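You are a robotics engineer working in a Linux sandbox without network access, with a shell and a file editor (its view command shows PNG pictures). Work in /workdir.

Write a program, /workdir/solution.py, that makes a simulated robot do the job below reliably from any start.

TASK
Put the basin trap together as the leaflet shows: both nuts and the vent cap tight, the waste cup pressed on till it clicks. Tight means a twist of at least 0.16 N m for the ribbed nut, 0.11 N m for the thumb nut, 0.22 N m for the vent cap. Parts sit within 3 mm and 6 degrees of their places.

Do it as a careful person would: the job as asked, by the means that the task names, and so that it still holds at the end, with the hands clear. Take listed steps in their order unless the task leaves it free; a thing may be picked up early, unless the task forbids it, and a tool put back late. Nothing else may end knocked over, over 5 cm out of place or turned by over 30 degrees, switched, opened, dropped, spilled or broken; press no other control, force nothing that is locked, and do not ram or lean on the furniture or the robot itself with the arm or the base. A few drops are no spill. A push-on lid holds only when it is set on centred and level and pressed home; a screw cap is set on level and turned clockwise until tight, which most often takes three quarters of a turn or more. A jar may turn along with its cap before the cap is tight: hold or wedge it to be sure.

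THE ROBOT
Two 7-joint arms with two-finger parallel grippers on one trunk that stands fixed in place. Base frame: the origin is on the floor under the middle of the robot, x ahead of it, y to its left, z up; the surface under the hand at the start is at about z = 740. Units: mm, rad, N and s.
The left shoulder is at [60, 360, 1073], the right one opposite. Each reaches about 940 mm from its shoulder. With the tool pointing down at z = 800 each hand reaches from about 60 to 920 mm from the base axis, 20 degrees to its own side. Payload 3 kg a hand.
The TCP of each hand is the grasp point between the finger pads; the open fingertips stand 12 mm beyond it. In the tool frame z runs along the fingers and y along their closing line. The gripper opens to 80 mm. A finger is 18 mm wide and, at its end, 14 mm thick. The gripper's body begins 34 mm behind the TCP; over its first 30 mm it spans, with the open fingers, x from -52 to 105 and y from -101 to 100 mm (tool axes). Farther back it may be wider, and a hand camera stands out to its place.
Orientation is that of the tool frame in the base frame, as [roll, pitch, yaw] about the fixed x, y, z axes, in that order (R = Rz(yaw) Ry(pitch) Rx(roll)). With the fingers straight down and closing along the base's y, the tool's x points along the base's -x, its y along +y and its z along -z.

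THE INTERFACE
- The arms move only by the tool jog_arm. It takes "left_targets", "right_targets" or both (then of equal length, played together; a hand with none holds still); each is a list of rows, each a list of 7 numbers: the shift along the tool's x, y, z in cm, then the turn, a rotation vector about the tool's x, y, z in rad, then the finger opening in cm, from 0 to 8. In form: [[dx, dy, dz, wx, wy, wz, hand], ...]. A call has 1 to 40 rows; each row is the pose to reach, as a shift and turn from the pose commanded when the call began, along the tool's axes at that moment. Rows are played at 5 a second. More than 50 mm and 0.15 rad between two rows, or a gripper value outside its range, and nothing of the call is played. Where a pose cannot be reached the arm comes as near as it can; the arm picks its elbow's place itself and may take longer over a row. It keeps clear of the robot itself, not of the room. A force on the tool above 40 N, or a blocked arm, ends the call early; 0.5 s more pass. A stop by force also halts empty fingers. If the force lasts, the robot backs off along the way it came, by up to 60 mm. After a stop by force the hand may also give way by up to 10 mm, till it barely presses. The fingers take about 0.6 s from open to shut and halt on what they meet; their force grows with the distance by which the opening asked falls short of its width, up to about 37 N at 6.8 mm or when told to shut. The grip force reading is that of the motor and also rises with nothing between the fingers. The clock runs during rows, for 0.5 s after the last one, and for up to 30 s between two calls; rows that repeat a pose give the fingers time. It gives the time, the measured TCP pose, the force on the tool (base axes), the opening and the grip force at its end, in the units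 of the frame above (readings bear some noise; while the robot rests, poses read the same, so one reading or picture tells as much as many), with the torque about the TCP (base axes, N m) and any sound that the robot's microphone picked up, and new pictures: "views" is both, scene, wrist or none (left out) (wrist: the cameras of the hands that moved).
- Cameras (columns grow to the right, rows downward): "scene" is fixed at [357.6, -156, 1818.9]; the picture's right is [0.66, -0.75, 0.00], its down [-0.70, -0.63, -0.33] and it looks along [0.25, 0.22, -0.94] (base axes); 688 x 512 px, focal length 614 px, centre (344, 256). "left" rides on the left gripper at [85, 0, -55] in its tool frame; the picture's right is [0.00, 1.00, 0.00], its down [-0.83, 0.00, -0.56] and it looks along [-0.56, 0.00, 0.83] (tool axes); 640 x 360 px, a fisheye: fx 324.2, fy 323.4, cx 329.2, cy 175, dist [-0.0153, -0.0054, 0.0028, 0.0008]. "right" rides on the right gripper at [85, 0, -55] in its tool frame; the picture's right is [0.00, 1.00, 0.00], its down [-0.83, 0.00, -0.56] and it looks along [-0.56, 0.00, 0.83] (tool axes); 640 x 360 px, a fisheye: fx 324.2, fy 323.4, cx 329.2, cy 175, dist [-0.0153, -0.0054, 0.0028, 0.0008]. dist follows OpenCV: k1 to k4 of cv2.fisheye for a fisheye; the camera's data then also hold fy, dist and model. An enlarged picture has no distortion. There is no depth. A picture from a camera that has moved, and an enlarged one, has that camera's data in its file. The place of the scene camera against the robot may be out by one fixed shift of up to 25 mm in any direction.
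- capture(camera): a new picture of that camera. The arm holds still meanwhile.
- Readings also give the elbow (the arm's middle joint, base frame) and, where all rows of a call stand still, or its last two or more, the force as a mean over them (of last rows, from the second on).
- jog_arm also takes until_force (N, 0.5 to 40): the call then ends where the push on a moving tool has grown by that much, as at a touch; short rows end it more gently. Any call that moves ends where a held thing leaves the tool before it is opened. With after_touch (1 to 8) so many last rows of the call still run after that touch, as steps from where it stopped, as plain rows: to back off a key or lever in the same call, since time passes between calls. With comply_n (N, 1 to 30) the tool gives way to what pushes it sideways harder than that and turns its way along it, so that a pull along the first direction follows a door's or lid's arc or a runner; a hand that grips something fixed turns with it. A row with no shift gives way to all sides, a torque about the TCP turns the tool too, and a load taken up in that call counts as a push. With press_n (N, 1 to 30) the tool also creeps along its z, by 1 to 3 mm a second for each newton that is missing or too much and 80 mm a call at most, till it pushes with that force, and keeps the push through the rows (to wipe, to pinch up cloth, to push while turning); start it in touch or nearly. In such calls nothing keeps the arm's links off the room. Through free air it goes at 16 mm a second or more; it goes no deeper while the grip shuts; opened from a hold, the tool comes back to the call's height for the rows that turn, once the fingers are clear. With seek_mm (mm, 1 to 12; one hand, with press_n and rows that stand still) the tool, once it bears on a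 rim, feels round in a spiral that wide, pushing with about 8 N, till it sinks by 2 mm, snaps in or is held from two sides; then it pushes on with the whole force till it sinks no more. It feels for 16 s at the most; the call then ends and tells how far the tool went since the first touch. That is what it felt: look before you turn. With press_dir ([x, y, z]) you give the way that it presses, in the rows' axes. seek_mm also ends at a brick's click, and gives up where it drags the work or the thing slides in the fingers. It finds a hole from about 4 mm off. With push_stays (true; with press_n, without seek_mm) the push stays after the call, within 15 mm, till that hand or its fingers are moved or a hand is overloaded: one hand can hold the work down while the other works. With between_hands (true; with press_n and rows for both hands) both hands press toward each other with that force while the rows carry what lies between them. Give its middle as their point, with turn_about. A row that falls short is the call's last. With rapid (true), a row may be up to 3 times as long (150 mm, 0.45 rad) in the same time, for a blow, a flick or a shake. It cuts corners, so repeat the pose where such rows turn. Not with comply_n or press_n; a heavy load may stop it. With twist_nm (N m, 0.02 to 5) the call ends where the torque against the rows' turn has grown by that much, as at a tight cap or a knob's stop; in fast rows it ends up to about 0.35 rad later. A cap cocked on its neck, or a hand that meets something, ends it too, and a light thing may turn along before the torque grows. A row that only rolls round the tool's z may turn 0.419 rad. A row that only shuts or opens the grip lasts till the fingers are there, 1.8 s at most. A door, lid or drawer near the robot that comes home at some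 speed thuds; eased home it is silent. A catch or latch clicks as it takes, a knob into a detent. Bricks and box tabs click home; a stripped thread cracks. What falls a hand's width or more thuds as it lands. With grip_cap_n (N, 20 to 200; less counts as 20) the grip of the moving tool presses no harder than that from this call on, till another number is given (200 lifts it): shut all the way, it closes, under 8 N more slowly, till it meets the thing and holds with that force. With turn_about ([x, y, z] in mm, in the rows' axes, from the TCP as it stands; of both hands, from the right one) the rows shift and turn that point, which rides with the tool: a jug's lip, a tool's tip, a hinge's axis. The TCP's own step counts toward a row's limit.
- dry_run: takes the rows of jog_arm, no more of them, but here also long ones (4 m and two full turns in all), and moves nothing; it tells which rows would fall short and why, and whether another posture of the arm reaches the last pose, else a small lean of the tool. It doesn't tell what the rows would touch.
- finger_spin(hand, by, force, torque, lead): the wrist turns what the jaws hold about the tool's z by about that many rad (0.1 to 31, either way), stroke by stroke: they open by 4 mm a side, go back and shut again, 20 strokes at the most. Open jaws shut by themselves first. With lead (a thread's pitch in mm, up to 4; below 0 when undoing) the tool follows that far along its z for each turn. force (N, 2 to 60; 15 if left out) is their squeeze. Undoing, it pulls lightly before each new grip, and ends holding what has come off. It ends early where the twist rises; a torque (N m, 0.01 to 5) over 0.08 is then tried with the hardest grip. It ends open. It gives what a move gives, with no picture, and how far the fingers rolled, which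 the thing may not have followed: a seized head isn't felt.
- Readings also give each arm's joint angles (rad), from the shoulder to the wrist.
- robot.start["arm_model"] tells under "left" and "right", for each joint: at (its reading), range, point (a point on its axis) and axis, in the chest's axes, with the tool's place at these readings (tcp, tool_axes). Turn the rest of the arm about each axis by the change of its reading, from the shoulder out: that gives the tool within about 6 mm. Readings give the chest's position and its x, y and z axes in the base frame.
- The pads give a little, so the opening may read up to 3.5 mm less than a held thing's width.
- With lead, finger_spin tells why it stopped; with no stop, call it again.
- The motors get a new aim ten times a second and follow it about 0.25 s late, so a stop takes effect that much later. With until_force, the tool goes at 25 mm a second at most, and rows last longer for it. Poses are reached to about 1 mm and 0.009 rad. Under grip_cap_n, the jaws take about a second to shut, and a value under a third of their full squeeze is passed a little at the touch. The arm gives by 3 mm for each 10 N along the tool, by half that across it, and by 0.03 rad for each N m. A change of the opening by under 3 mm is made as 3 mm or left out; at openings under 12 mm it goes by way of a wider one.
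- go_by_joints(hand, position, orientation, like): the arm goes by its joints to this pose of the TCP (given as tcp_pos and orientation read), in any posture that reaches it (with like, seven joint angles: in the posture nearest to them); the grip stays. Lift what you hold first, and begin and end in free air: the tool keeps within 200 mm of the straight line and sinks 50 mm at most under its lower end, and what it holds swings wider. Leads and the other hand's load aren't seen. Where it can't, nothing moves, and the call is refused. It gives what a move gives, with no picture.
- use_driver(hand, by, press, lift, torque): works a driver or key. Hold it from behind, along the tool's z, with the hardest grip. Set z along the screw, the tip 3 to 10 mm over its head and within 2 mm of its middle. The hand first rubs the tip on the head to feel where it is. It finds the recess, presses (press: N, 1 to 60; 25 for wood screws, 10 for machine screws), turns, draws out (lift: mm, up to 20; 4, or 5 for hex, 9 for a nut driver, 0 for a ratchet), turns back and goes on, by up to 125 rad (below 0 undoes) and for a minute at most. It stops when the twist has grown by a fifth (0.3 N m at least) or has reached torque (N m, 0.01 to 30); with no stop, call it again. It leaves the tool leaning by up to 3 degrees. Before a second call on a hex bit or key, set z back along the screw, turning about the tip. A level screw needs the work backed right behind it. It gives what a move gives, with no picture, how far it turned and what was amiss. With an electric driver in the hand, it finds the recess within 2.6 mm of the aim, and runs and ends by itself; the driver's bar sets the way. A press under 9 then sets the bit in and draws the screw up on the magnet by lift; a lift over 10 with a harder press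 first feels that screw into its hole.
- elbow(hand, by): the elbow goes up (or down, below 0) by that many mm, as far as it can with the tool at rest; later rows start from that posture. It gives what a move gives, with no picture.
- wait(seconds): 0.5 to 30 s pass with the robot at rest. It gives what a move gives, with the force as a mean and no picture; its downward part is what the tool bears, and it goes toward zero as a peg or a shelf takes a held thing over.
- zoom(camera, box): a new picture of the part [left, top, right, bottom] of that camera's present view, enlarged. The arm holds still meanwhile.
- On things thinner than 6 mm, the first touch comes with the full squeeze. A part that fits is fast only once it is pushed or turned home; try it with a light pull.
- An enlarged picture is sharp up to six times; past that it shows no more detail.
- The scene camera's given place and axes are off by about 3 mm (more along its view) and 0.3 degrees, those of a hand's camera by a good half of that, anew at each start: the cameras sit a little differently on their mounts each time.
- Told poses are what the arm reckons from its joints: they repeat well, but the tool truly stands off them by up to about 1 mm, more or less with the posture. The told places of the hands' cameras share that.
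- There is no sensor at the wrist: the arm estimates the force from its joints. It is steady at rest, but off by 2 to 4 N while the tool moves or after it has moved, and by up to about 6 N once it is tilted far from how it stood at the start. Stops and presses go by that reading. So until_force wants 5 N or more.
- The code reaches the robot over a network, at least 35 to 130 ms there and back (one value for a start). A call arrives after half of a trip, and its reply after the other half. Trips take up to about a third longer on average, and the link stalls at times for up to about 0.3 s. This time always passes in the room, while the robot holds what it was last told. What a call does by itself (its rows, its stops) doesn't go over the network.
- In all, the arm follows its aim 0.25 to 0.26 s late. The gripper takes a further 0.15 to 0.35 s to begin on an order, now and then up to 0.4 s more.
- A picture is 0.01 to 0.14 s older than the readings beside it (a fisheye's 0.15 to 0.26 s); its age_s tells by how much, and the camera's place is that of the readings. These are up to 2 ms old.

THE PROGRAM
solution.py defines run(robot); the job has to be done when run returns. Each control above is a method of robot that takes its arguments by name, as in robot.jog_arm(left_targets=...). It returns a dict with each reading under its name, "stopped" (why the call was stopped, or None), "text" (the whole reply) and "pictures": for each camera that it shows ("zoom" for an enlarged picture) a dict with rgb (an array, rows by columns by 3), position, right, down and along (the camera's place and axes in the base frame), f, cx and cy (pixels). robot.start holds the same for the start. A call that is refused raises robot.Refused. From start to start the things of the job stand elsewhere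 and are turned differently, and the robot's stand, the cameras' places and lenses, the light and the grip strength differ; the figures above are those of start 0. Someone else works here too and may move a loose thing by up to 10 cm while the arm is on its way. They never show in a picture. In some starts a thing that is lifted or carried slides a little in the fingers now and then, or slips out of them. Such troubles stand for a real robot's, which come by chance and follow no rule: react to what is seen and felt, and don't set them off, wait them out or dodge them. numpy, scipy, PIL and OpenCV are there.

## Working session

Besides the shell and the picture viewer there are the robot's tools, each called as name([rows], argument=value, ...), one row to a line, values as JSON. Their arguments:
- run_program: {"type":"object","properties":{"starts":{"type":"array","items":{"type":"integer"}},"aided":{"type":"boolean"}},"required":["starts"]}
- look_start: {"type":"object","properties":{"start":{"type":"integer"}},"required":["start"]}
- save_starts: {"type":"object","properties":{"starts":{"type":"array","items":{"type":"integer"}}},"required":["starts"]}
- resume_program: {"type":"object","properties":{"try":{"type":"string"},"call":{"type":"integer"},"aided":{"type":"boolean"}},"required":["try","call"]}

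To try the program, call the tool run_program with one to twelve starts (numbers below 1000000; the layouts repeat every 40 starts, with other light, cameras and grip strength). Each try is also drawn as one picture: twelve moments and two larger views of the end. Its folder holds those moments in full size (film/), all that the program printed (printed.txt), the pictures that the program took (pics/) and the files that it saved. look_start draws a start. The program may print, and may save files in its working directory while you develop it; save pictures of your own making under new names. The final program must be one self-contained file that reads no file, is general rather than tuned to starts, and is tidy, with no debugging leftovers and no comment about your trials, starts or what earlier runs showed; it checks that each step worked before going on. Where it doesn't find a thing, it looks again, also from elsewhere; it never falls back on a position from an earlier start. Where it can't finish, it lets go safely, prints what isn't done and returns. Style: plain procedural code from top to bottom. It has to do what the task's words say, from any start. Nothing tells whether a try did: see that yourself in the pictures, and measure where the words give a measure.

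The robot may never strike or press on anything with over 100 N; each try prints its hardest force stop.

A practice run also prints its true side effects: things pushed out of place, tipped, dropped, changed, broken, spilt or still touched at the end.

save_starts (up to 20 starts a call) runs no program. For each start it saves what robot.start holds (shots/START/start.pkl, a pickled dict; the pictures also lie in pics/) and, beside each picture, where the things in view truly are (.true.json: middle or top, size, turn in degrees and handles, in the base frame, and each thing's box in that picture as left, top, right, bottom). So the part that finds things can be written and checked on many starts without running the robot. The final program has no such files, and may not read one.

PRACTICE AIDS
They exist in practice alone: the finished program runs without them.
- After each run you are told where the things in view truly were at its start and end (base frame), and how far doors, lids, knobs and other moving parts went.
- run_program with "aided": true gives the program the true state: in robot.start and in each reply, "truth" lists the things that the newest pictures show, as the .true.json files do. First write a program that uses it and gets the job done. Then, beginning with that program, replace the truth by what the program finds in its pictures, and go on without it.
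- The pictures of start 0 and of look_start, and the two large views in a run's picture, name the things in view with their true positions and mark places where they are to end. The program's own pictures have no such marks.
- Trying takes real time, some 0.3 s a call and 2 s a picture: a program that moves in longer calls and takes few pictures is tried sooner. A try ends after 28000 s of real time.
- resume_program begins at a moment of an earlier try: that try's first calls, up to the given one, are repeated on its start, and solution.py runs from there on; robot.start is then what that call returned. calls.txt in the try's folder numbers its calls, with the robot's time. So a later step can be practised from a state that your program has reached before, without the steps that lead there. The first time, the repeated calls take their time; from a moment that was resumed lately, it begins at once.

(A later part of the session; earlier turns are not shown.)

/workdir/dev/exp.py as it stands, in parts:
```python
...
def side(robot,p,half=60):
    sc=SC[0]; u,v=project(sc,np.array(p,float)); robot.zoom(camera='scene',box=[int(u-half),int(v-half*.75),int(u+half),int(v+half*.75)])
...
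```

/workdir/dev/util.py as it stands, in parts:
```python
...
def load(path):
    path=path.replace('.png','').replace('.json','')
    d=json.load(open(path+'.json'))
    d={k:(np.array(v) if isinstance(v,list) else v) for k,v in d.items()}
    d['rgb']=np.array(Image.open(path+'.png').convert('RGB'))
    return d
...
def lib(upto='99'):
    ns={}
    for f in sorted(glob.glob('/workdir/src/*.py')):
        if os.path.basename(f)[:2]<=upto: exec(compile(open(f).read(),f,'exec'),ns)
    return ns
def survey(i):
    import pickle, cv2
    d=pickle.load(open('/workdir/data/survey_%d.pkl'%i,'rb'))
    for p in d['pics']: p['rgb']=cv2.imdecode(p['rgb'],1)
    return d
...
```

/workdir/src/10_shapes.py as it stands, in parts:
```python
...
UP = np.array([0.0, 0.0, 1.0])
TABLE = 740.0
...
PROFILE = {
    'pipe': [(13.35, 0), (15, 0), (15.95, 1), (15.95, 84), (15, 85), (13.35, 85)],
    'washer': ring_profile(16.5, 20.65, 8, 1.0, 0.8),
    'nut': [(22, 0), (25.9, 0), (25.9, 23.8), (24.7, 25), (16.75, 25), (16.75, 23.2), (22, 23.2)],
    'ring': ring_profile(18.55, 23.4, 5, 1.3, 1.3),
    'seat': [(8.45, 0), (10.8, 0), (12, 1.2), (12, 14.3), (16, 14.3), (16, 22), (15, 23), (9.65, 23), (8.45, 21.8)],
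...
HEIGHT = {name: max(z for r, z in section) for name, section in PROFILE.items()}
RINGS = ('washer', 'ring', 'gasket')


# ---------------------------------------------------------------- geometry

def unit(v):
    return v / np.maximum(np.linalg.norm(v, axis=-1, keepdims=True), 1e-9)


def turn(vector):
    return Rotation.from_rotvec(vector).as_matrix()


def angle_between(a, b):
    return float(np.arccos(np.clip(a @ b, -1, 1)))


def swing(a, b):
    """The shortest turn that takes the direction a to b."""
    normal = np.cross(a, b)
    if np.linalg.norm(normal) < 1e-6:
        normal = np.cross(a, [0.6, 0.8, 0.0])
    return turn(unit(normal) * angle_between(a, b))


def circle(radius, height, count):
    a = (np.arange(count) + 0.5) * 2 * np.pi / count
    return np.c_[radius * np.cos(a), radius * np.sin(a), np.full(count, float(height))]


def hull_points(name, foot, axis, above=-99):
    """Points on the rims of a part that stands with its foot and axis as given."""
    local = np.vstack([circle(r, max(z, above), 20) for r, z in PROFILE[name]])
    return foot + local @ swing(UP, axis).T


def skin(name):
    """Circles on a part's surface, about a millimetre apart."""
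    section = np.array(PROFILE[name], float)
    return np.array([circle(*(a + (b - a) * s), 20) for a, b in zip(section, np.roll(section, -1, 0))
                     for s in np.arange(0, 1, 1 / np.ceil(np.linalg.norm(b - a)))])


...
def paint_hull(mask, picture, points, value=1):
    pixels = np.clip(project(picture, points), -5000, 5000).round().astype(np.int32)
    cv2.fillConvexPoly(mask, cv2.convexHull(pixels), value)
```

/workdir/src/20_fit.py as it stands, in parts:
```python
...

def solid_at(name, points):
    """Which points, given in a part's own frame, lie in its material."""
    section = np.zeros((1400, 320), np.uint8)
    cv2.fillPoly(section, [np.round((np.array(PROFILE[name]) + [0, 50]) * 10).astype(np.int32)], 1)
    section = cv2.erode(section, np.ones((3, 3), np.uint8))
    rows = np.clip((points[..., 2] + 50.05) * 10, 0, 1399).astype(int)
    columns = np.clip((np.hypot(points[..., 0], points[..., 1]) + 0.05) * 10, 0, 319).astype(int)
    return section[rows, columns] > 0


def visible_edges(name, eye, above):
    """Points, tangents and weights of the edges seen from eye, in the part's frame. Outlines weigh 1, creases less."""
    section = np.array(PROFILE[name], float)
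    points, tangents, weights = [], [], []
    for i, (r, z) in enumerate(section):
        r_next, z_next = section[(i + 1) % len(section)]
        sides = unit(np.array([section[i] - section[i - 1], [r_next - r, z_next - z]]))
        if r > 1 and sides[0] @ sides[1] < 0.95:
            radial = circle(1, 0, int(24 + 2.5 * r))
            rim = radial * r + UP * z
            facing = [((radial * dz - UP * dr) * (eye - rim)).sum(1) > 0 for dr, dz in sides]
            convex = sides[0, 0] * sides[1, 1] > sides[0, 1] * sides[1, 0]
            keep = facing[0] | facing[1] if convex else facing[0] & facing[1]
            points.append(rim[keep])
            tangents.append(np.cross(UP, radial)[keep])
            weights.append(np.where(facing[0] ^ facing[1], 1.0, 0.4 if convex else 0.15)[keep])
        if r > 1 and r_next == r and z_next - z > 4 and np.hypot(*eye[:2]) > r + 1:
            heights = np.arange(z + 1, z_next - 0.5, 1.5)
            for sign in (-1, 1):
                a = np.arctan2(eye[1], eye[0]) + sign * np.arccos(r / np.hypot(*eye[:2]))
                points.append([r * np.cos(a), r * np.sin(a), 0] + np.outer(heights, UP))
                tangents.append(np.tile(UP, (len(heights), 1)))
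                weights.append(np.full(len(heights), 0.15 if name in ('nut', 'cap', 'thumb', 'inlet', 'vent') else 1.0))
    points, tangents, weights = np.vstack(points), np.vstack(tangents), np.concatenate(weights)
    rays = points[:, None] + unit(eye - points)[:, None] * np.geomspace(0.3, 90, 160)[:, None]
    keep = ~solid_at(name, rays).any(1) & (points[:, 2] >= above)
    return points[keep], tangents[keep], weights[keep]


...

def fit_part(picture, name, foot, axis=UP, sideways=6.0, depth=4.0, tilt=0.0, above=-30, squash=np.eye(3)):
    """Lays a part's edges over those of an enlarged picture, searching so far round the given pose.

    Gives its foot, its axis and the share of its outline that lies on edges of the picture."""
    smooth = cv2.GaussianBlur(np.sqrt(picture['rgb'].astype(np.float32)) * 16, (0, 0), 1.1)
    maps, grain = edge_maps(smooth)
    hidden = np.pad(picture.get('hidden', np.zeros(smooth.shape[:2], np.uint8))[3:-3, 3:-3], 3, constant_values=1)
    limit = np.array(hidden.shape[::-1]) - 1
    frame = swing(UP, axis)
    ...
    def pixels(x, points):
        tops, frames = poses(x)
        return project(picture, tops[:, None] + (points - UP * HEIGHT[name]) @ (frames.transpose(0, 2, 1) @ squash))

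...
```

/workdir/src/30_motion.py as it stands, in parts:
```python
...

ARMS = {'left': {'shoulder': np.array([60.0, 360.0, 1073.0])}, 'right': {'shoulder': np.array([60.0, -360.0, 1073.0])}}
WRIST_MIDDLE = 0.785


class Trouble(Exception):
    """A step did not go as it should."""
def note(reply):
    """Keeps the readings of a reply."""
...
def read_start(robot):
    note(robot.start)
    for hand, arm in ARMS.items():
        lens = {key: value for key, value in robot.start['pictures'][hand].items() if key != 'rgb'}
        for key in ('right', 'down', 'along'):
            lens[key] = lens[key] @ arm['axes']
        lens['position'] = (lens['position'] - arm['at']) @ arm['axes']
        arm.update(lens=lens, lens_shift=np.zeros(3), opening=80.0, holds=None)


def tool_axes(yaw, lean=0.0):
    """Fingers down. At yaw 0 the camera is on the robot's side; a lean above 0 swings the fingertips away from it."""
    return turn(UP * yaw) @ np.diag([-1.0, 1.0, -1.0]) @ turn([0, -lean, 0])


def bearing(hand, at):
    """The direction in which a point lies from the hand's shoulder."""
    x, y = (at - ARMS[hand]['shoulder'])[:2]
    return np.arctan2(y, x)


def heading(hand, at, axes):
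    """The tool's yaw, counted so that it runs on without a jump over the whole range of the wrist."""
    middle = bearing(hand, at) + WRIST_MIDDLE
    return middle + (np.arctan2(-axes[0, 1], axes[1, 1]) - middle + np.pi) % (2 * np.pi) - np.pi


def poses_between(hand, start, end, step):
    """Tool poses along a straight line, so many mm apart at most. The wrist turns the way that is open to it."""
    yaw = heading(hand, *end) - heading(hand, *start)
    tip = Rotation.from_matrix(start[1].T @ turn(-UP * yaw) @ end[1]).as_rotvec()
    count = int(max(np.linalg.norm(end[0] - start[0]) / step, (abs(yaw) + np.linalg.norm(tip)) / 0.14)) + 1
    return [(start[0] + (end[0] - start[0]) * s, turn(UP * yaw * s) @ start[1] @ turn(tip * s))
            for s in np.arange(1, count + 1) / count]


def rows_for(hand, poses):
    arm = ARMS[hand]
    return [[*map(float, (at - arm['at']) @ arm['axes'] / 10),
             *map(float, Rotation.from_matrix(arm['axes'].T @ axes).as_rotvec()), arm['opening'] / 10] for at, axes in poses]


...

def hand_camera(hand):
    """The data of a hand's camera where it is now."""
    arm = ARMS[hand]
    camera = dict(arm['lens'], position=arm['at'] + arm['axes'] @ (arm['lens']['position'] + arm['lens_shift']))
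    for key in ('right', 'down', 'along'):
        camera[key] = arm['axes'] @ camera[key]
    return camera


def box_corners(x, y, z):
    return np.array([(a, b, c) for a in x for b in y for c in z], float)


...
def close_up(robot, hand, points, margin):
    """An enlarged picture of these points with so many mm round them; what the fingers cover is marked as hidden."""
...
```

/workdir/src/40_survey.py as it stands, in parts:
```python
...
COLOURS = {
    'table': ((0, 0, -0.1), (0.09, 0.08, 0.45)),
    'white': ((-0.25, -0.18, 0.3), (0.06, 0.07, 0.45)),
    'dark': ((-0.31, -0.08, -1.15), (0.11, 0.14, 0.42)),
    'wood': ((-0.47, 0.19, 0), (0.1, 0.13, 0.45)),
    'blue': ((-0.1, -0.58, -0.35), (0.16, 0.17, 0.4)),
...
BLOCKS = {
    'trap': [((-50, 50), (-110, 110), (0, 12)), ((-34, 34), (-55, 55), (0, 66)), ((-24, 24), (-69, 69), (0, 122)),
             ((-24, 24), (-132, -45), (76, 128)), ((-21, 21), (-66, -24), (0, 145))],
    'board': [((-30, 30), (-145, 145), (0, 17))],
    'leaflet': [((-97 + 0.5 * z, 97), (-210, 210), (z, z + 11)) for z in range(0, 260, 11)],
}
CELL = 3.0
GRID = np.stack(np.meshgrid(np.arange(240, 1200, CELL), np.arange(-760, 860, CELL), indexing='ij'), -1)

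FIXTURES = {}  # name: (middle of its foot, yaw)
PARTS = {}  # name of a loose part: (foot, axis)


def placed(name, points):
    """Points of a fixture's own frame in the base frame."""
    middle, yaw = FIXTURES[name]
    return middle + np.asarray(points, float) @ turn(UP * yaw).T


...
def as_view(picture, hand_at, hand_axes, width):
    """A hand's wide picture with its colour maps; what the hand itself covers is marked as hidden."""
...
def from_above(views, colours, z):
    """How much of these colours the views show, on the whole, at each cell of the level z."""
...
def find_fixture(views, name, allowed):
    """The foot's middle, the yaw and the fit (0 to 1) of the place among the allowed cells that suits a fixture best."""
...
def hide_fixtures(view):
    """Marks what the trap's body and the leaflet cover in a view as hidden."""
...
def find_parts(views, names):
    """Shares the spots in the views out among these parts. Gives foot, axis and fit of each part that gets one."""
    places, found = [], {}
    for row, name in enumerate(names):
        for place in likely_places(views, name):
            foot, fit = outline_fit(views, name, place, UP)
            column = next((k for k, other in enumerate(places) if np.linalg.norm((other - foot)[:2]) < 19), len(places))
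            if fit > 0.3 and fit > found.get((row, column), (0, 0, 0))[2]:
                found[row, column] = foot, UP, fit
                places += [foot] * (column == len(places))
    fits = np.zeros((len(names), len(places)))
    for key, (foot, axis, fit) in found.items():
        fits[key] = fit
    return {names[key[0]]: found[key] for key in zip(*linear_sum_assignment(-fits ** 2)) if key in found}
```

```bash
cd /workdir; python3 - <<'E'
s=open('/workdir/src/30_motion.py').read()
s=s.replace("""        arm.update(lens=lens, lens_shift=np.zeros(3), opening=80.0, holds=None)
""","""        model = {key: np.array(value, float) for key, value in robot.start['arm_model'][hand].items()}
        for key in ('point', 'axis', 'tcp', 'tool_axes'):
            model[key] = model[key] @ robot.start['chest axes']
        for key in ('point', 'tcp'):
            model[key] += robot.start['chest position']
        arm.update(model=model, shoulder=model['point'][0], lens=lens, lens_shift=np.zeros(3), opening=80.0, holds=None)
""")
s=s.replace("ARMS = {'left': {'shoulder': np.array([60.0, 360.0, 1073.0])}, 'right': {'shoulder': np.array([60.0, -360.0, 1073.0])}}","ARMS = {'left': {}, 'right': {}}")
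open('/workdir/src/30_motion.py','w').write(s)
E
cat > src/50_reach.py <<'E'
# ---------------------------------------------------------------- reach and clearance

def chain(hand, joints):
    """For rows of joint angles: the points and the directions of the joints' axes, and the tool's place and axes."""
    model = ARMS[hand]['model']
    spin, shift = np.tile(np.eye(3), (len(joints), 1, 1)), np.zeros((len(joints), 3))
    points, directions = [], []
    for k in range(7):
        points.append(spin @ model['point'][k] + shift)
        directions.append(spin @ model['axis'][k])
        spin = turn(directions[k] * (joints[:, k] - model['at'][k])[:, None]) @ spin
        shift = points[k] - spin @ model['point'][k]
    return np.stack(points, 1), np.stack(directions, 1), spin @ model['tcp'] + shift, spin @ model['tool_axes'].T


def solve_joints(hand, ats, axes, joints):
    """Joint angles for tool poses, sought from the given ones, and how far each set stays from the joints' ends."""
    low, high = ARMS[hand]['model']['range'].T
    for damping in np.geomspace(100, 3, 30):
        points, directions, at, frames = chain(hand, joints)
        miss = np.c_[ats - at, 300 * Rotation.from_matrix(axes @ frames.transpose(0, 2, 1)).as_rotvec()]
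        rates = np.concatenate([np.cross(directions, at[:, None] - points), 300 * directions], 2)
        step = rates @ np.linalg.solve(rates.transpose(0, 2, 1) @ rates + damping ** 2 * np.eye(6), miss[..., None])
        joints = np.clip(joints + np.clip(step[..., 0], -0.4, 0.4), low, high)
    leeway = np.minimum(joints - low, high - joints).min(1)
    return joints, np.where(np.linalg.norm(miss, axis=1) < 0.5, leeway, -1)
E
cat > dev/t_hold.py <<'E'
import sys,time,pickle; sys.path.insert(0,'dev')
from util import *; import cv2
L=lib('50'); globals().update(L)
np.set_printoptions(suppress=True,linewidth=220,precision=2)
class R: start=pickle.load(open('shots/11/start.pkl','rb'))
read_start(R)
rng=np.random.default_rng(0)
for I in ((490,-35),(540,-185),(590,165),(590,-35),(690,15),(690,115),(740,15),(787,116)):
  for h in ('left','right'):
    s='%s %-5s'%(I,h)
    for yaw in np.radians(np.arange(-120,31,15)):
        ax=tool_axes(yaw,1.5); lo,hi=ARMS[h]['model']['range'].T
        q0=rng.uniform(lo+.3,hi-.3,(60,7))
        q,m=solve_joints(h,np.array([*I,917.]),ax,q0)
        P=chain(h,q)[0]; ok=(P[:,2:,2].min(1)>880)&(P[:,3,0]>60)
        m=np.where(ok,m,-1); s+=' %4d:%5.2f'%(round(np.degrees(yaw)),m.max())
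    print(s)
E
time python3 dev/t_hold.py
```

```text
(490, -35) left  -120: 1.07 -105: 0.90  -90: 0.78  -75: 0.65  -60: 0.13  -45: 0.05  -30: 0.05  -15: 0.50    0: 0.27   15: 0.06   30: 0.00
(490, -35) right -120: 0.02 -105: 0.28  -90: 0.19  -75: 0.09  -60: 0.05  -45: 0.02  -30: 0.05  -15: 0.17    0: 0.36   15: 0.40   30: 0.00
(540, -185) left  -120: 0.83 -105: 0.96  -90: 0.94  -75: 0.58  -60: 0.13  -45:-1.00  -30: 0.38  -15: 0.22    0: 0.00   15:-1.00   30: 0.02
(540, -185) right -120: 0.21 -105: 0.33  -90: 0.19  -75: 0.10  -60: 0.07  -45: 0.10  -30: 0.19  -15: 0.51    0: 0.40   15: 0.08   30: 0.16
(590, 165) left  -120: 0.97 -105: 1.06  -90: 0.93  -75: 0.77  -60: 0.65  -45: 0.40  -30: 0.11  -15: 0.00    0: 0.40   15: 0.56   30: 0.20
(590, 165) right -120:-1.00 -105:-1.00  -90:-1.00  -75:-1.00  -60:-1.00  -45: 0.20  -30: 0.17  -15:-1.00    0: 0.00   15: 0.49   30: 0.28
(590, -35) left  -120: 0.89 -105: 1.02  -90: 1.03  -75: 0.74  -60: 0.44  -45: 0.03  -30: 0.04  -15: 0.44    0: 0.34   15: 0.04   30: 0.00
(590, -35) right -120:-1.00 -105:-1.00  -90: 0.09  -75: 0.15  -60: 0.19  -45:-1.00  -30: 0.04  -15: 0.19    0: 0.34   15: 0.30   30: 0.00
(690, 15) left  -120: 0.59 -105: 0.81  -90: 0.95  -75: 0.96  -60: 0.65  -45: 0.25  -30:-1.00  -15: 0.22    0: 0.48   15: 0.10   30: 0.02
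(690, 15) right -120:-1.00 -105:-1.00  -90:-1.00  -75:-1.00  -60: 0.18  -45: 0.10  -30: 0.03  -15: 0.02    0: 0.31   15: 0.30   30:-1.00
(690, 115) left  -120: 0.65 -105: 0.80  -90: 0.98  -75: 0.94  -60: 0.82  -45: 0.30  -30: 0.08  -15: 0.04    0: 0.45   15: 0.45   30: 0.04
(690, 115) right -120:-1.00 -105:-1.00  -90:-1.00  -75:-1.00  -60:-1.00  -45: 0.17  -30: 0.13  -15: 0.02    0: 0.09   15: 0.60   30: 0.07
(740, 15) left  -120:-1.00 -105: 0.63  -90: 0.81  -75: 0.93  -60: 0.82  -45: 0.34  -30:-1.00  -15: 0.11    0: 0.53   15: 0.04   30: 0.08
(740, 15) right -120:-1.00 -105:-1.00  -90:-1.00  -75:-1.00  -60:-1.00  -45: 0.19  -30: 0.03  -15: 0.00    0: 0.45   15: 0.27   30:-1.00
(787, 116) left  -120:-1.00 -105: 0.42  -90: 0.71  -75: 0.85  -60: 0.82  -45: 0.63  -30: 0.17  -15:-1.00    0: 0.43   15: 0.29   30: 0.00
(787, 116) right -120:-1.00 -105:-1.00  -90:-1.00  -75:-1.00  -60:-1.00  -45:-1.00  -30:-1.00  -15: 0.11    0: 0.00   15: 0.32   30: 0.05
real	0m2.710s
user	0m2.770s
sys	0m0.064s
```

```bash
cd /workdir; ls runs; grep -h -i "roll\|spin" runs/01[1-5]*/printed.txt | cut -c1-700 | head -20
```

```text
001_start0
003_start11
004_start11
005_start11
006_start11
007_start11
008_start11
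009_start11
010_start11
011_start11
012_start11
013_start11
014_start11
015_start11
016_start11
017_start11
018_start11
019_start11
020_start11
021_start0
021_start1
021_start2
021_start3
021_start4
021_start5
021_start6
021_start7
021_start8
021_start9
022_start10
022_start11
022_start12
022_start13
022_start14
022_start15
022_start16
022_start17
022_start18
022_start19
spin t 144.3 [590.1 115.  885.8] w 64.7 g 0.0 F [-0.6  0.6 -0.4] T [-0.32, 0.05, 0.12] ['fingers rolled: 4.695', 'strokes: 3']
spin t 187.5 [590.7 115.4 887. ] w 65.0 g 0.0 F [-0.6  2.4 -0.7] T [-0.09, 0.14, 0.29] ['fingers rolled: 4.695', 'strokes: 6']
spin t 216.8 [590.1 115.  886.2] w 64.7 g 0.1 F [1.3 0.4 0.1] T [0.12, 0.15, 0.09] ['fingers rolled: 4.695', 'strokes: 3']
spin t 245.4 [590.2 115.2 886.2] w 65.0 g 0.2 F [-0.1  0.3 -0.5] T [0.09, 0.13, 0.02] ['fingers rolled: 3.822', 'strokes: 4', 'stopped: the twist at the wrist rose to the torque asked for']
spin t 259.2 [590.2 115.4 886.2] w 75.1 g 0.0 F [-1.   0.1 -0.9] T [0.01, -0.09, 0.13] ['fingers rolled: 0.035', 'strokes: 2', 'stopped: the twist at the wrist rose to the torque asked for']
spin t 271.8 [590.2 115.1 886.3] w 64.5 g 0.0 F [ 0.   1.  -1.7] T [0.02, 0.26, 0.09] ['fingers rolled: 0.017', 'strokes: 2', 'stopped: the twist at the wrist rose to the torque asked for']
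spin t 480.9 [590.   25.3 909.7] w 67.6 g 0.0 F [-1.7 -1.8 -0.8] T [0.27, -0.29, 0.1] ['fingers rolled: 17.279', 'strokes: 7']
spin t 521.4 [590.2  25.3 909.2] w 67.6 g 0.1 F [-1.4 -0.8 -0.3] T [-0.02, -0.34, 0.01] ['fingers rolled: 1.641', 'strokes: 4', 'stopped: the twist at the wrist rose to the torque asked for']
the twist at the wrist rose to the torque asked for ['stopped', 'text', 'time_s', 'left_tcp_pos', 'left_orientation', 'left_ft_force', 'left_mean force', 'left_ft_torque', 'left_width', 'left_grip_force', 'left_joint angles', 'left_elbow', 'right_tcp_pos', 'right_orientation', 'right_ft_force', 'right_mean force', 'right_ft_torque', 'right_width', 'right_grip_force', 'right_joint angles', 'right_elbow', 'chest position', 'chest axes', 'fingers rolled', 'strokes', 'truth', 'pictures']
spin t 535.1 [590.3  25.7 908.8] w 67.6 g 0.1 F [-2.1 -1.9 -0.4] T [0.19, -0.35, 0.07] ['fingers rolled: 0.0', 'strokes: 2', 'stopped: the twist at the wrist rose to the torque asked for']
the twist at the wrist rose to the torque asked for ['stopped', 'text', 'time_s', 'left_tcp_pos', 'left_orientation', 'left_ft_force', 'left_mean force', 'left_ft_torque', 'left_width', 'left_grip_force', 'left_joint angles', 'left_elbow', 'right_tcp_pos', 'right_orientation', 'right_ft_force', 'right_mean force', 'right_ft_torque', 'right_width', 'right_grip_force', 'right_joint angles', 'right_elbow', 'chest position', 'chest axes', 'fingers rolled', 'strokes', 'truth', 'pictures']
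spin t 696.5 [582.6 114.2 965.2] w 0.0 g 0.1 F [-1.4 -1.2  0.6] T [0.11, -0.27, 0.06] ['fingers rolled: 1.047', 'strokes: 1', 'stopped: the grip shut on nothing']
spin t 725.2 [589.6 115.4 976.6] w 37.7 g 0.0 F [-2.3 -2.   0.1] T [0.2, -0.47, 0.1] ['fingers rolled: 12.008', 'strokes: 5']
spin t 778.1 [589.6 114.4 976.7] w 37.7 g 0.0 F [-1.4 -0.7 -1.2] T [0.1, -0.33, -0.06] ['fingers rolled: 12.008', 'strokes: 6']
spin t 830.5 [590.7 115.  976.9] w 37.7 g 0.0 F [-1.1 -1.3  0.1] T [0.06, -0.15, -0.01] ['fingers rolled: 12.008', 'strokes: 6']
spin t 873.4 [589.  117.5 977.3] w 37.7 g 0.1 F [-1.7 -2.1 -1.6] T [0.19, -0.34, -0.07] ['fingers rolled: 12.008', 'strokes: 5']
```

```bash
cd /workdir; python3 - <<'E'
s=open('src/30_motion.py').read()
s=s.replace("WRIST_MIDDLE = 0.785\n","")
a=s.index("def bearing("); b=s.index("def poses_between")
s=s[:a]+'''def bearing(hand, at):
    """The direction in which points lie from the hand's shoulder."""
    offset = at - ARMS[hand]['shoulder']
    return np.arctan2(offset[..., 1], offset[..., 0])


def easy_yaw(hand, at):
    """The yaw of a tool over this point that has the wrist in the middle of its range."""
    model = ARMS[hand]['model']
    return bearing(hand, at) - model['axis'][6] @ model['tool_axes'][2] * model['range'][6].mean()


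def heading(hand, at, axes):
    """The tool's yaw, counted so that it runs on without a jump over the whole range of the wrist."""
    middle = easy_yaw(hand, at)
    return middle + (np.arctan2(-axes[..., 0, 1], axes[..., 1, 1]) - middle + np.pi) % (2 * np.pi) - np.pi


'''+s[b:]
a=s.index("def rows_for("); b=s.index("def hand_camera")
s=s[:a]+'''def follow(robot, hand, poses, **options):
    """Takes the tool through these poses, one a row, until something stops it."""
    arm = ARMS[hand]
    while True:
        turned = np.cumsum([np.linalg.norm(a[1] - b[1]) for a, b in zip([(0, arm['axes'])] + poses, poses)])
        count = min(np.searchsorted(turned, 4.0), 40)
        batch, poses = poses[:count], poses[count:]
        rows = [[*map(float, (at - arm['at']) @ arm['axes'] / 10),
                 *map(float, Rotation.from_matrix(arm['axes'].T @ axes).as_rotvec()), arm['opening'] / 10] for at, axes in batch]
        reply = note(robot.jog_arm(**{hand + '_targets': rows}, **options))
        if arm['holds'] and ('left the tool' in (reply['stopped'] or '') or arm['width'] < 0.4 * arm['holds']['width']):
            raise lost(hand)
        if reply['stopped'] or not poses:
            return reply


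def lost(hand):
    """Notes that a part has slipped out of a hand, and gives the trouble to raise."""
    arm = ARMS[hand]
    name, arm['holds'] = arm['holds']['name'], None
    LAST_SEEN[name] = arm['at']
    return Trouble(f'the {TITLE[name]} slipped out of the fingers')


def move(robot, hand, at=None, axes=None, opening=None, step=30.0, rest=0, **options):
    """Moves the tool in a straight line by so many mm a row, then rests for some rows."""
    arm = ARMS[hand]
    goal = arm['at'] if at is None else at, arm['axes'] if axes is None else axes
    if opening is not None:
        arm['opening'] = float(np.clip(opening, 0, 80))
    return follow(robot, hand, poses_between(hand, (arm['at'], arm['axes']), goal, step) + [goal] * rest, **options)


def load_pose(hand):
    """The foot and the axis of the part that a hand holds."""
    arm = ARMS[hand]
    return arm['at'] + arm['axes'] @ arm['holds']['foot'], arm['axes'] @ arm['holds']['axis']


'''+s[b:]
s=s.replace("ARMS = {'left': {}, 'right': {}}","""ARMS = {'left': {}, 'right': {}}
FIXTURES = {}  # trap, board and leaflet: (middle of the foot, yaw)
PARTS = {}  # the necks, and each part whose place is known: (foot, axis)
LAST_SEEN = {}  # each part whose place isn't known: where to look for it first
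MOUNTED = []""")
s+='''def measure(robot, hand, name, foot, axis=UP, sideways=3.0, above=-12, **search):
    """Foot, axis and share of a part or a neck, from an enlarged picture."""
    holds = ARMS[hand]['holds']
    picture = close_up(robot, hand, hull_points(name, foot, axis, above), sideways + 3)
    if holds and holds['name'] != name:
        paint_hull(picture['hidden'], picture, hull_points(holds['name'], *load_pose(hand)))
    stack = [(other, PARTS[other][0][2] - foot[2]) for other in ('inlet', 'vent', *MOUNTED)
             if other != name and np.linalg.norm((PARTS[other][0] - foot)[:2]) < 10]
    return fit_part(picture, name, foot, axis, sideways, above=above, stack=stack, **search)


'''
open('src/30_motion.py','w').write(s)

s=open('src/20_fit.py').read()
a=s.index("def solid_at"); b=s.index("    section = np.array(PROFILE[name], float)")
s=s[:a]+'''def solid_at(stack, points):
    """Which points lie in the material of a stack of parts, each given by its name and the height of its foot."""
    section = np.zeros((3200, 320), np.uint8)
    for name, height in stack:
        cv2.fillPoly(section, [np.round((np.array(PROFILE[name]) + [0, height + 160]) * 10).astype(np.int32)], 1)
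    section = cv2.erode(section, np.ones((3, 3), np.uint8))
    rows = np.clip((points[..., 2] + 160.05) * 10, 0, 3199).astype(int)
    columns = np.clip((np.hypot(points[..., 0], points[..., 1]) + 0.05) * 10, 0, 319).astype(int)
    return section[rows, columns] > 0


def visible_edges(name, eye, above, stack):
    """Points, tangents and weights of the edges seen from eye, in the part's frame. Outlines weigh 1, creases less."""
'''+s[b:]
s=s.replace("~solid_at(name, rays)","~solid_at([(name, 0), *stack], rays)")
s=s.replace("above=-30, squash=np.eye(3)):","above=-12, stack=()):").replace("(frames.transpose(0, 2, 1) @ squash)","frames.transpose(0, 2, 1)").replace("visible_edges(name, eye, above)","visible_edges(name, eye, above, stack)")
open('src/20_fit.py','w').write(s)

s=open('src/40_survey.py').read()
s=s.replace("""
FIXTURES = {}  # name: (middle of its foot, yaw)
PARTS = {}  # name of a loose part: (foot, axis)
""","")
s=s.replace("""            if fit > 0.3 and fit >""","""            if name in PARTS and fit > 0.3 and np.linalg.norm(PARTS[name][0] - foot) < 12:
                fit += 0.15
            if fit > 0.3 and fit >""")
open('src/40_survey.py','w').write(s)

s=open('src/10_shapes.py').read()
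s=s.replace("RINGS = ('washer', 'ring', 'gasket')\n","""RINGS = ('washer', 'ring', 'gasket')
TITLE = {'pipe': 'inlet pipe', 'washer': 'blue washer', 'nut': 'ribbed nut', 'ring': 'red ring', 'seat': 'valve seat',
         'float': 'valve float', 'cap': 'vent cap', 'cup': 'waste cup', 'gasket': 'black gasket', 'strainer': 'strainer',
         'thumb': 'thumb nut', 'cover': 'drain cover', 'inlet': 'inlet neck', 'vent': 'vent neck'}

# The leaflet's steps in their order. Each gives the part's neck and what it is aimed at, then three heights of its
# foot over the neck's rim: where it is clear of everything, where the hand brings it, and where it ends.
Step = namedtuple('Step', 'neck guide clear set_on home')
STEPS = {
    'pipe': Step('inlet', 'inlet', 0, -30.5, -30.5),
    'washer': Step('inlet', 'pipe', 54.5, 52.5, 0),
    'nut': Step('inlet', 'pipe', 54.5, -4.5, -13.5),
    'ring': Step('vent', 'vent', 0, -1.2, -18),
    'seat': Step('vent', 'vent', 0, -14.3, -14.3),
    'float': Step('vent', 'seat', 8.7, -11.5, -11),
    'cap': Step('vent', 'seat', 22.5, -2.4, -12),
    'cup': Step('inlet', 'pipe', 54.5, 36.4, 35.1),
    'gasket': Step('inlet', 'cup', 102.6, 78, 74.3),
    'strainer': Step('inlet', 'cup', 102.6, 80.4, 80.4),
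    'thumb': Step('inlet', 'cup', 102.6, 96.4, 91.5),
    'cover': Step('inlet', 'thumb', 104, 92, 92),
}
# The height of the fingertips over a part's foot and the opening that the jaws then read. Rings are held by their wall.
GRIP = {'pipe': (62, 31.2), 'washer': (1.6, 5), 'nut': (17, 50.7), 'ring': (1.4, 5.5), 'seat': (15.5, 31.2),
        'float': (22, 10.6), 'cap': (22, 45.5), 'cup': (28, 55.6), 'gasket': (1.4, 7.8), 'strainer': (4, 14.8),
        'thumb': (2.2, 23.6), 'cover': (5, 52.4)}
FINGERTIP = 12.3
""")
s=s.replace('import cv2\n','from collections import namedtuple\n\nimport cv2\n')
open('src/10_shapes.py','w').write(s)
E
cat >> src/50_reach.py <<'E'


def box_skin(x, y, z, step):
    """Points on the faces of a box."""
    sides = [np.linspace(a, b, int(np.ceil((b - a) / step)) + 1) for a, b in (x, y, z)]
    grid = np.stack(np.meshgrid(*sides), -1).reshape(-1, 3)
    return grid[((grid == grid.min(0)) | (grid == grid.max(0))).any(1)]


# The gripper's body, its camera and the last two links in the tool frame, and the lower half of a ball round a link.
HAND = np.vstack([box_skin((-26, 26), (-102, 102), (-100, -33), 12), box_skin((-54, -26), (-18, 18), (-90, -47), 14),
                  box_skin((72, 105), (-15, 15), (-75, -41), 14), box_skin((26, 72), (-14, 14), (-95, -55), 14),
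                  box_skin((-33, 33), (44, 93), (-157, -105), 16), box_skin((-12, 12), (-102, -44), (-150, -105), 16),
                  *[circle(46 if z > -160 else 50, z, 24) for z in range(-105, -300, -24)]])
BALL = np.vstack([circle(62 * np.sin(a), -62 * np.cos(a), int(3 + 22 * np.sin(a))) for a in np.arange(0.1, 1.6, 0.28)])


def tool_points(opening, holds=None):
    """Points all over the hand, its fingers and what they hold, in the tool frame."""
    gap = opening / 2
    finger = np.vstack([box_skin((-9, 9), (gap, gap + 15), (-12, 12), 5), box_skin((-11, 11), (gap + 5, gap + 28), (-34, -22), 8)])
    load = [hull_points(holds['name'], holds['foot'], holds['axis'])] if holds else []
    return np.vstack([HAND, finger, finger * [1, -1, 1], *load])


def arm_points(hand, joints, tool):
    """Points all over the tool and under the forearm, for rows of joint angles."""
    points, directions, at, axes = chain(hand, joints)
    links = [points[:, 4:5] + s * (points[:, 3:4] - points[:, 4:5]) + BALL for s in np.arange(0, 1.1, 0.12)]
    return np.concatenate([at[:, None] + tool @ axes.transpose(0, 2, 1), *links], 1)


def elbow_up(hand, ats, axes):
    """The arm's usual posture for tool poses, and how many mm it is short of full stretch (below 0: out of reach)."""
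    model = ARMS[hand]['model']
    roll = model['axis'][6] @ model['tool_axes'][2]
    seeds = np.tile([0, 0.5, 0, 1.7, 0, 0.94, 0], (len(ats), 1))
    seeds[:, 0] = bearing(hand, ats) * model['axis'][0][2]
    seeds[:, 6] = (bearing(hand, ats) - heading(hand, ats, axes)) * roll
    joints, leeway = solve_joints(hand, ats, axes, seeds)
    shoulder, elbow, wrist = chain(hand, joints)[0][:, [0, 3, 4]].transpose(1, 0, 2)
    spare = sum(np.linalg.norm(link, axis=1) for link in (elbow - shoulder, wrist - elbow)) - np.linalg.norm(wrist - shoulder, axis=1)
    return joints, np.where(leeway > 0.03, spare, -1)


def cells_of(points):
    """The rows and columns of the grid that lie under these points."""
    cells = np.clip(np.round((points[..., :2] - GRID[0, 0]) / CELL), 0, np.array(GRID.shape[:2]) - 1).astype(np.int32)
    return cells[..., 0], cells[..., 1]


def heights(parts, skip=()):
    """The height of the fixtures and of these parts at each cell."""
    solids = [placed(name, box_corners(*block)) for name in FIXTURES for block in BLOCKS[name]]
    for name, (foot, axis) in parts.items():
        rims = hull_points(name, foot, axis).reshape(-1, 20, 3)
        solids += [] if name in skip else list(np.concatenate([rims, np.roll(rims, 1, 0)], 1))
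    field = np.full(GRID.shape[:2], TABLE, np.float32)
    for points in sorted(solids, key=lambda solid: solid[:, 2].max()):
        cv2.fillConvexPoly(field, cv2.convexHull(np.stack(cells_of(points)[::-1], 1)), float(points[:, 2].max()))
    return field


def widened(field, margin):
    size = 2 * round(margin / CELL) + 1
    return cv2.dilate(field, cv2.getStructuringElement(cv2.MORPH_ELLIPSE, (size, size)))


def room(points, field, floor):
    """How many mm, up to 21, each set of points keeps from all that stands out of the floor; -1 if it meets something."""
    cells, kept = cells_of(points), np.full(len(points), -1.0)
    for margin in (0, 3, 6, 9, 15, 21):
        tops = widened(field, margin)[cells]
        kept[(points[..., 2] >= np.where(tops > floor + 0.5, tops + min(margin, 9), floor)).all(1)] = margin
    return kept


def ease(hand, ats, axes, tool, field, floor):
    """How well the arm stands at each of these tool poses; below 0 it can't, or it comes too near something."""
    joints, spare = elbow_up(hand, ats, axes)
    kept = room(arm_points(hand, joints, tool), field, floor)
    twist = np.abs(heading(hand, ats, axes) - easy_yaw(hand, ats))
    merit = 10 + np.sqrt(np.clip(kept, 0, 15)) * 2 + np.sqrt(np.clip(spare, 0, 64)) - 0.4 * twist ** 2
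    return np.where((kept >= 3) & (spare > 1.5) & (twist < 2.45), merit, -1)


def park(robot, hand):
    """Takes a hand up and to its own side."""
    arm = ARMS[hand]
    at = arm['shoulder'] + [290, 70 * np.sign(arm['shoulder'][1]), 50]
    if np.linalg.norm(arm['at'] - at) > 20:
        pass_over(robot, hand, at, tool_axes(0))


def travel(robot, hand, at, axes, opening=None):
    """Takes a hand to a pose, with the other one out of the way."""
    for other in ARMS:
        if other != hand and not ARMS[other].get('steadies'):
            park(robot, other)
    pass_over(robot, hand, at, axes, opening)


def pass_over(robot, hand, at, axes, opening=None):
    """Takes a hand to a pose along a path that rises over whatever stands between."""
    arm = ARMS[hand]
    poses = [(arm['at'], arm['axes'])] + poses_between(hand, (arm['at'], arm['axes']), (at, axes), 25)
    ats, frames = (np.array(column) for column in zip(*poses))
    tool = np.vstack([tool_points(width, arm['holds']) for width in {arm['width'], opening or arm['width']}])
    points = arm_points(hand, elbow_up(hand, ats, frames)[0], tool)
    levels = ats[:, 2] + np.maximum(widened(heights(PARTS), 27)[cells_of(points)] + 15 - points[..., 2], 0).max(1)
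    index = np.arange(len(levels))
    levels = (levels - 18 * np.maximum(np.abs(index[:, None] - index) - 1, 0)).max(1)
    levels = np.minimum(np.maximum.accumulate(levels), np.maximum.accumulate(levels[::-1])[::-1])
    ats[:, 2] = levels
    stopped = levels[0] > arm['at'][2] + 2 and move(robot, hand, ats[0])['stopped']
    arm['opening'] = arm['opening'] if opening is None else opening
    stopped = stopped or follow(robot, hand, list(zip(ats, frames))[1:])['stopped']
    stopped = stopped or move(robot, hand, at, axes, step=15, rest=3)['stopped']
    if stopped or np.linalg.norm(arm['at'] - at) > 6:
        raise Trouble(f'the {hand} hand did not get through ({stopped or "out of reach"})')


E
cat > src/60_look.py <<'E'
# ---------------------------------------------------------------- looking over the table

def look_at(robot, spots):
    """Wide views of these spots of the table, each by the hand on its side."""
    views = []
    for x, y in sorted(spots, key=lambda spot: (spot[1] < 0, spot)):
        hand = 'right' if y < 0 else 'left'
        arm = ARMS[hand]
        offset = np.array([max(x - 50, 340), np.clip(y, -560, 600)]) - arm['shoulder'][:2]
        at = np.r_[arm['shoulder'][:2] + offset * min(1, 700 / np.linalg.norm(offset)), 1100]
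        travel(robot, hand, at, tool_axes(0, np.arctan2(x - at[0] + 60, 450) - 0.59), 80)
        picture = robot.capture(camera=hand)['pictures'][hand]
        picture = dict(picture, position=picture['position'] + arm['axes'] @ arm['lens_shift'])
        views.append(as_view(picture, arm['at'], arm['axes'], arm['width']))
    return views


def table_spots(rows, columns):
    """Spots of the table, given from the trap."""
    middle = FIXTURES['trap'][0]
    return [(middle[0] + x, middle[1] + y) for x in rows for y in columns]


def note_parts(views):
    """Brings the places of the loose parts up to date with what these views show."""
    for view in views:
        hide_fixtures(view)
    shown = from_above(views, COLOURS, TABLE) > 0.85
    names = [name for name in STEPS if name not in MOUNTED and (name not in PARTS or shown[cells_of(PARTS[name][0])])]
    for name, (foot, axis, fit) in find_parts(views, names).items():
        PARTS[name] = foot, axis
        LAST_SEEN.pop(name, None)


def survey(robot):
    """Finds the trap, the board, the leaflet and the parts."""
    views = []
    for spots in ([(x, y) for x in (550, 770) for y in (-170, 170)], [(x, y) for x in (430, 660, 900) for y in (-330, 0, 330)]):
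        views += look_at(robot, spots)
        middle, yaw, fit = find_fixture(views, 'trap', True)
        if fit > 0.35:
            break
    else:
        raise Trouble('the trap is not to be seen')
    FIXTURES['trap'] = middle, yaw
    distance = np.linalg.norm(GRID - middle[:2], axis=-1)
    for rows, columns in (((-90, 130), (-400, 450)), ((-170, 40, 250), (-300, 0, 300, 560))):
        views += look_at(robot, table_spots(rows, columns))
        FIXTURES['board'] = find_fixture(views, 'board', distance > 150)[:2]
        FIXTURES['leaflet'] = find_fixture(views, 'leaflet', (GRID[..., 0] > middle[0] + 120) & (distance < 550))[:2]
        note_parts(views)
        if all(name in PARTS for name in STEPS):
            break
    BARE[:] = from_above(views, ['table'], TABLE) > 0.6
    for name in STEPS:
        if name not in PARTS:
            LAST_SEEN[name] = middle
    PARTS['inlet'], PARTS['vent'] = ((rim, UP) for rim in placed('trap', [(0, 45, 125), (0, -45, 145)]))


def search(robot, name):
    """Looks for a part that isn't where it was: first round that place, then all over the table."""
    x, y = LAST_SEEN[name][:2]
    near = [(x - 70, y - 70), (x - 70, y + 70), (x + 110, y)]
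    for spots in (near, table_spots((-120, 110), (-400, -130, 150, 450))):
        note_parts(look_at(robot, spots))
        if name in PARTS:
            return
    raise Trouble(f'the {TITLE[name]} is not to be seen')


def calibrate(robot, hand):
    """Finds how a hand's camera sits on its mount, by looking at one thing from three sides."""
    arm = ARMS[hand]
    for name in sorted(PARTS, key=lambda name: (name in STEPS, np.linalg.norm(PARTS[name][0] - arm['shoulder']))):
        foot = PARTS[name][0]
        at = foot + UP * (HEIGHT[name] + 55)
        frames = np.array([tool_axes(easy_yaw(hand, at) + yaw) for yaw in (1.7, 0, -1.7)])
        if name in RINGS or ease(hand, np.tile(at, (3, 1)), frames, tool_points(80), heights(PARTS), TABLE).min() < 0:
            continue
        sights = []
        for axes in frames:
            travel(robot, hand, at, axes, 80)
            sights.append((arm['axes'], *measure(robot, hand, name, foot, sideways=9, depth=7, above=-10)))
        rows = np.vstack([np.c_[np.eye(2), -axes[:2, :2]] for axes, *_ in sights])
        seen = np.array([found for _, found, *_ in sights])
        answer = np.linalg.lstsq(rows, seen[:, :2].ravel(), rcond=None)[0]
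        if min(share for *_, share in sights) > 0.7 and np.abs(rows @ answer - seen[:, :2].ravel()).max() < 0.7:
            arm['lens_shift'] = np.r_[answer[2:], seen[:, 2].mean() - foot[2]]
            if name not in STEPS:
                shift = np.r_[answer[:2] - foot[:2], 0]
                FIXTURES['trap'] = FIXTURES['trap'][0] + shift, FIXTURES['trap'][1]
                for neck in ('inlet', 'vent'):
                    PARTS[neck] = PARTS[neck][0] + shift, UP
            return
    raise Trouble(f'the {hand} camera could not be set right')


E
python3 - <<'E'
s=open('/workdir/src/40_survey.py').read()
s=s.replace("indexing='ij'), -1)\n","indexing='ij'), -1)\nBARE = np.zeros(GRID.shape[:2], bool)  # where the table top has been seen\n",1)
open('/workdir/src/40_survey.py','w').write(s.rstrip()+'\n\n\n')
E
cat > dev/t_grip.py <<'E'
import sys,time,pickle; sys.path.insert(0,'dev')
from util import *; import cv2
L=lib('60'); globals().update(L)
np.set_printoptions(suppress=True,linewidth=220,precision=2)
for i in range(20):
    d=survey(i); views=[as_view(p,p['at'],p['axes'],80) for p in [d['pics'][k] for k in (0,1,4,5)]]
    print(i,find_fixture(views,'trap',True),end='; ')
E
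python3 dev/t_grip.py
```

```text
Traceback (most recent call last):
  File "/workdir/dev/t_grip.py", line 6, in <module>
    d=survey(i); views=[as_view(p,p['at'],p['axes'],80) for p in [d['pics'][k] for k in (0,1,4,5)]]
  File "/workdir/src/60_look.py", line 39, in survey
    views += look_at(robot, spots)
             ~~~~~~~^^^^^^^^^^^^^^
  File "/workdir/src/60_look.py", line 9, in look_at
    offset = np.array([max(x - 50, 340), np.clip(y, -560, 600)]) - arm['shoulder'][:2]
                                                                   ~~~^^^^^^^^^^^^
KeyError: 'shoulder'
```

```bash
cd /workdir; sed -i 's/^def survey(i):/def sdata(i):/' dev/util.py; sed -i 's/d=survey(/d=sdata(/' dev/t_*.py; sed -i "s/print(i,find_fixture(views,'trap',True),end='; ')/m,y,q=find_fixture(views,'trap',True); print(i,m[:2],y,'%.2f'%q,end='; ')/" dev/t_grip.py; python3 dev/t_grip.py
```

```text
0 [690.  71.] 0.0 0.52; 1 [591. -79.] 0.0 0.50; 2 [537. -28.] 0.0 0.53; 3 [591. -79.] 0.0 0.50; 4 [687. -31.] 0.0 0.53; 5 [591. 119.] 0.0 0.50; 6 [639.  23.] 0.0 0.54; 7 [ 540. -226.] 0.0 0.56; 8 [690. -28.] 0.0 0.53; 9 [540. -28.] 0.0 0.53; 10 [489. -79.] 0.0 0.53; 11 [588.  68.] 0.0 0.50; 12 [639. -25.] 0.0 0.52; 13 [738. -28.] 0.0 0.52; 14 [642. -28.] -0.03490658503988659 0.54; 15 [687.  71.] 0.0 0.53; 16 [591.  71.] 0.0 0.50; 17 [588. -28.] 0.0 0.49; 18 [780.  68.] 0.06981317007977318 0.54; 19 [639. 119.] 0.0 0.51; 
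```

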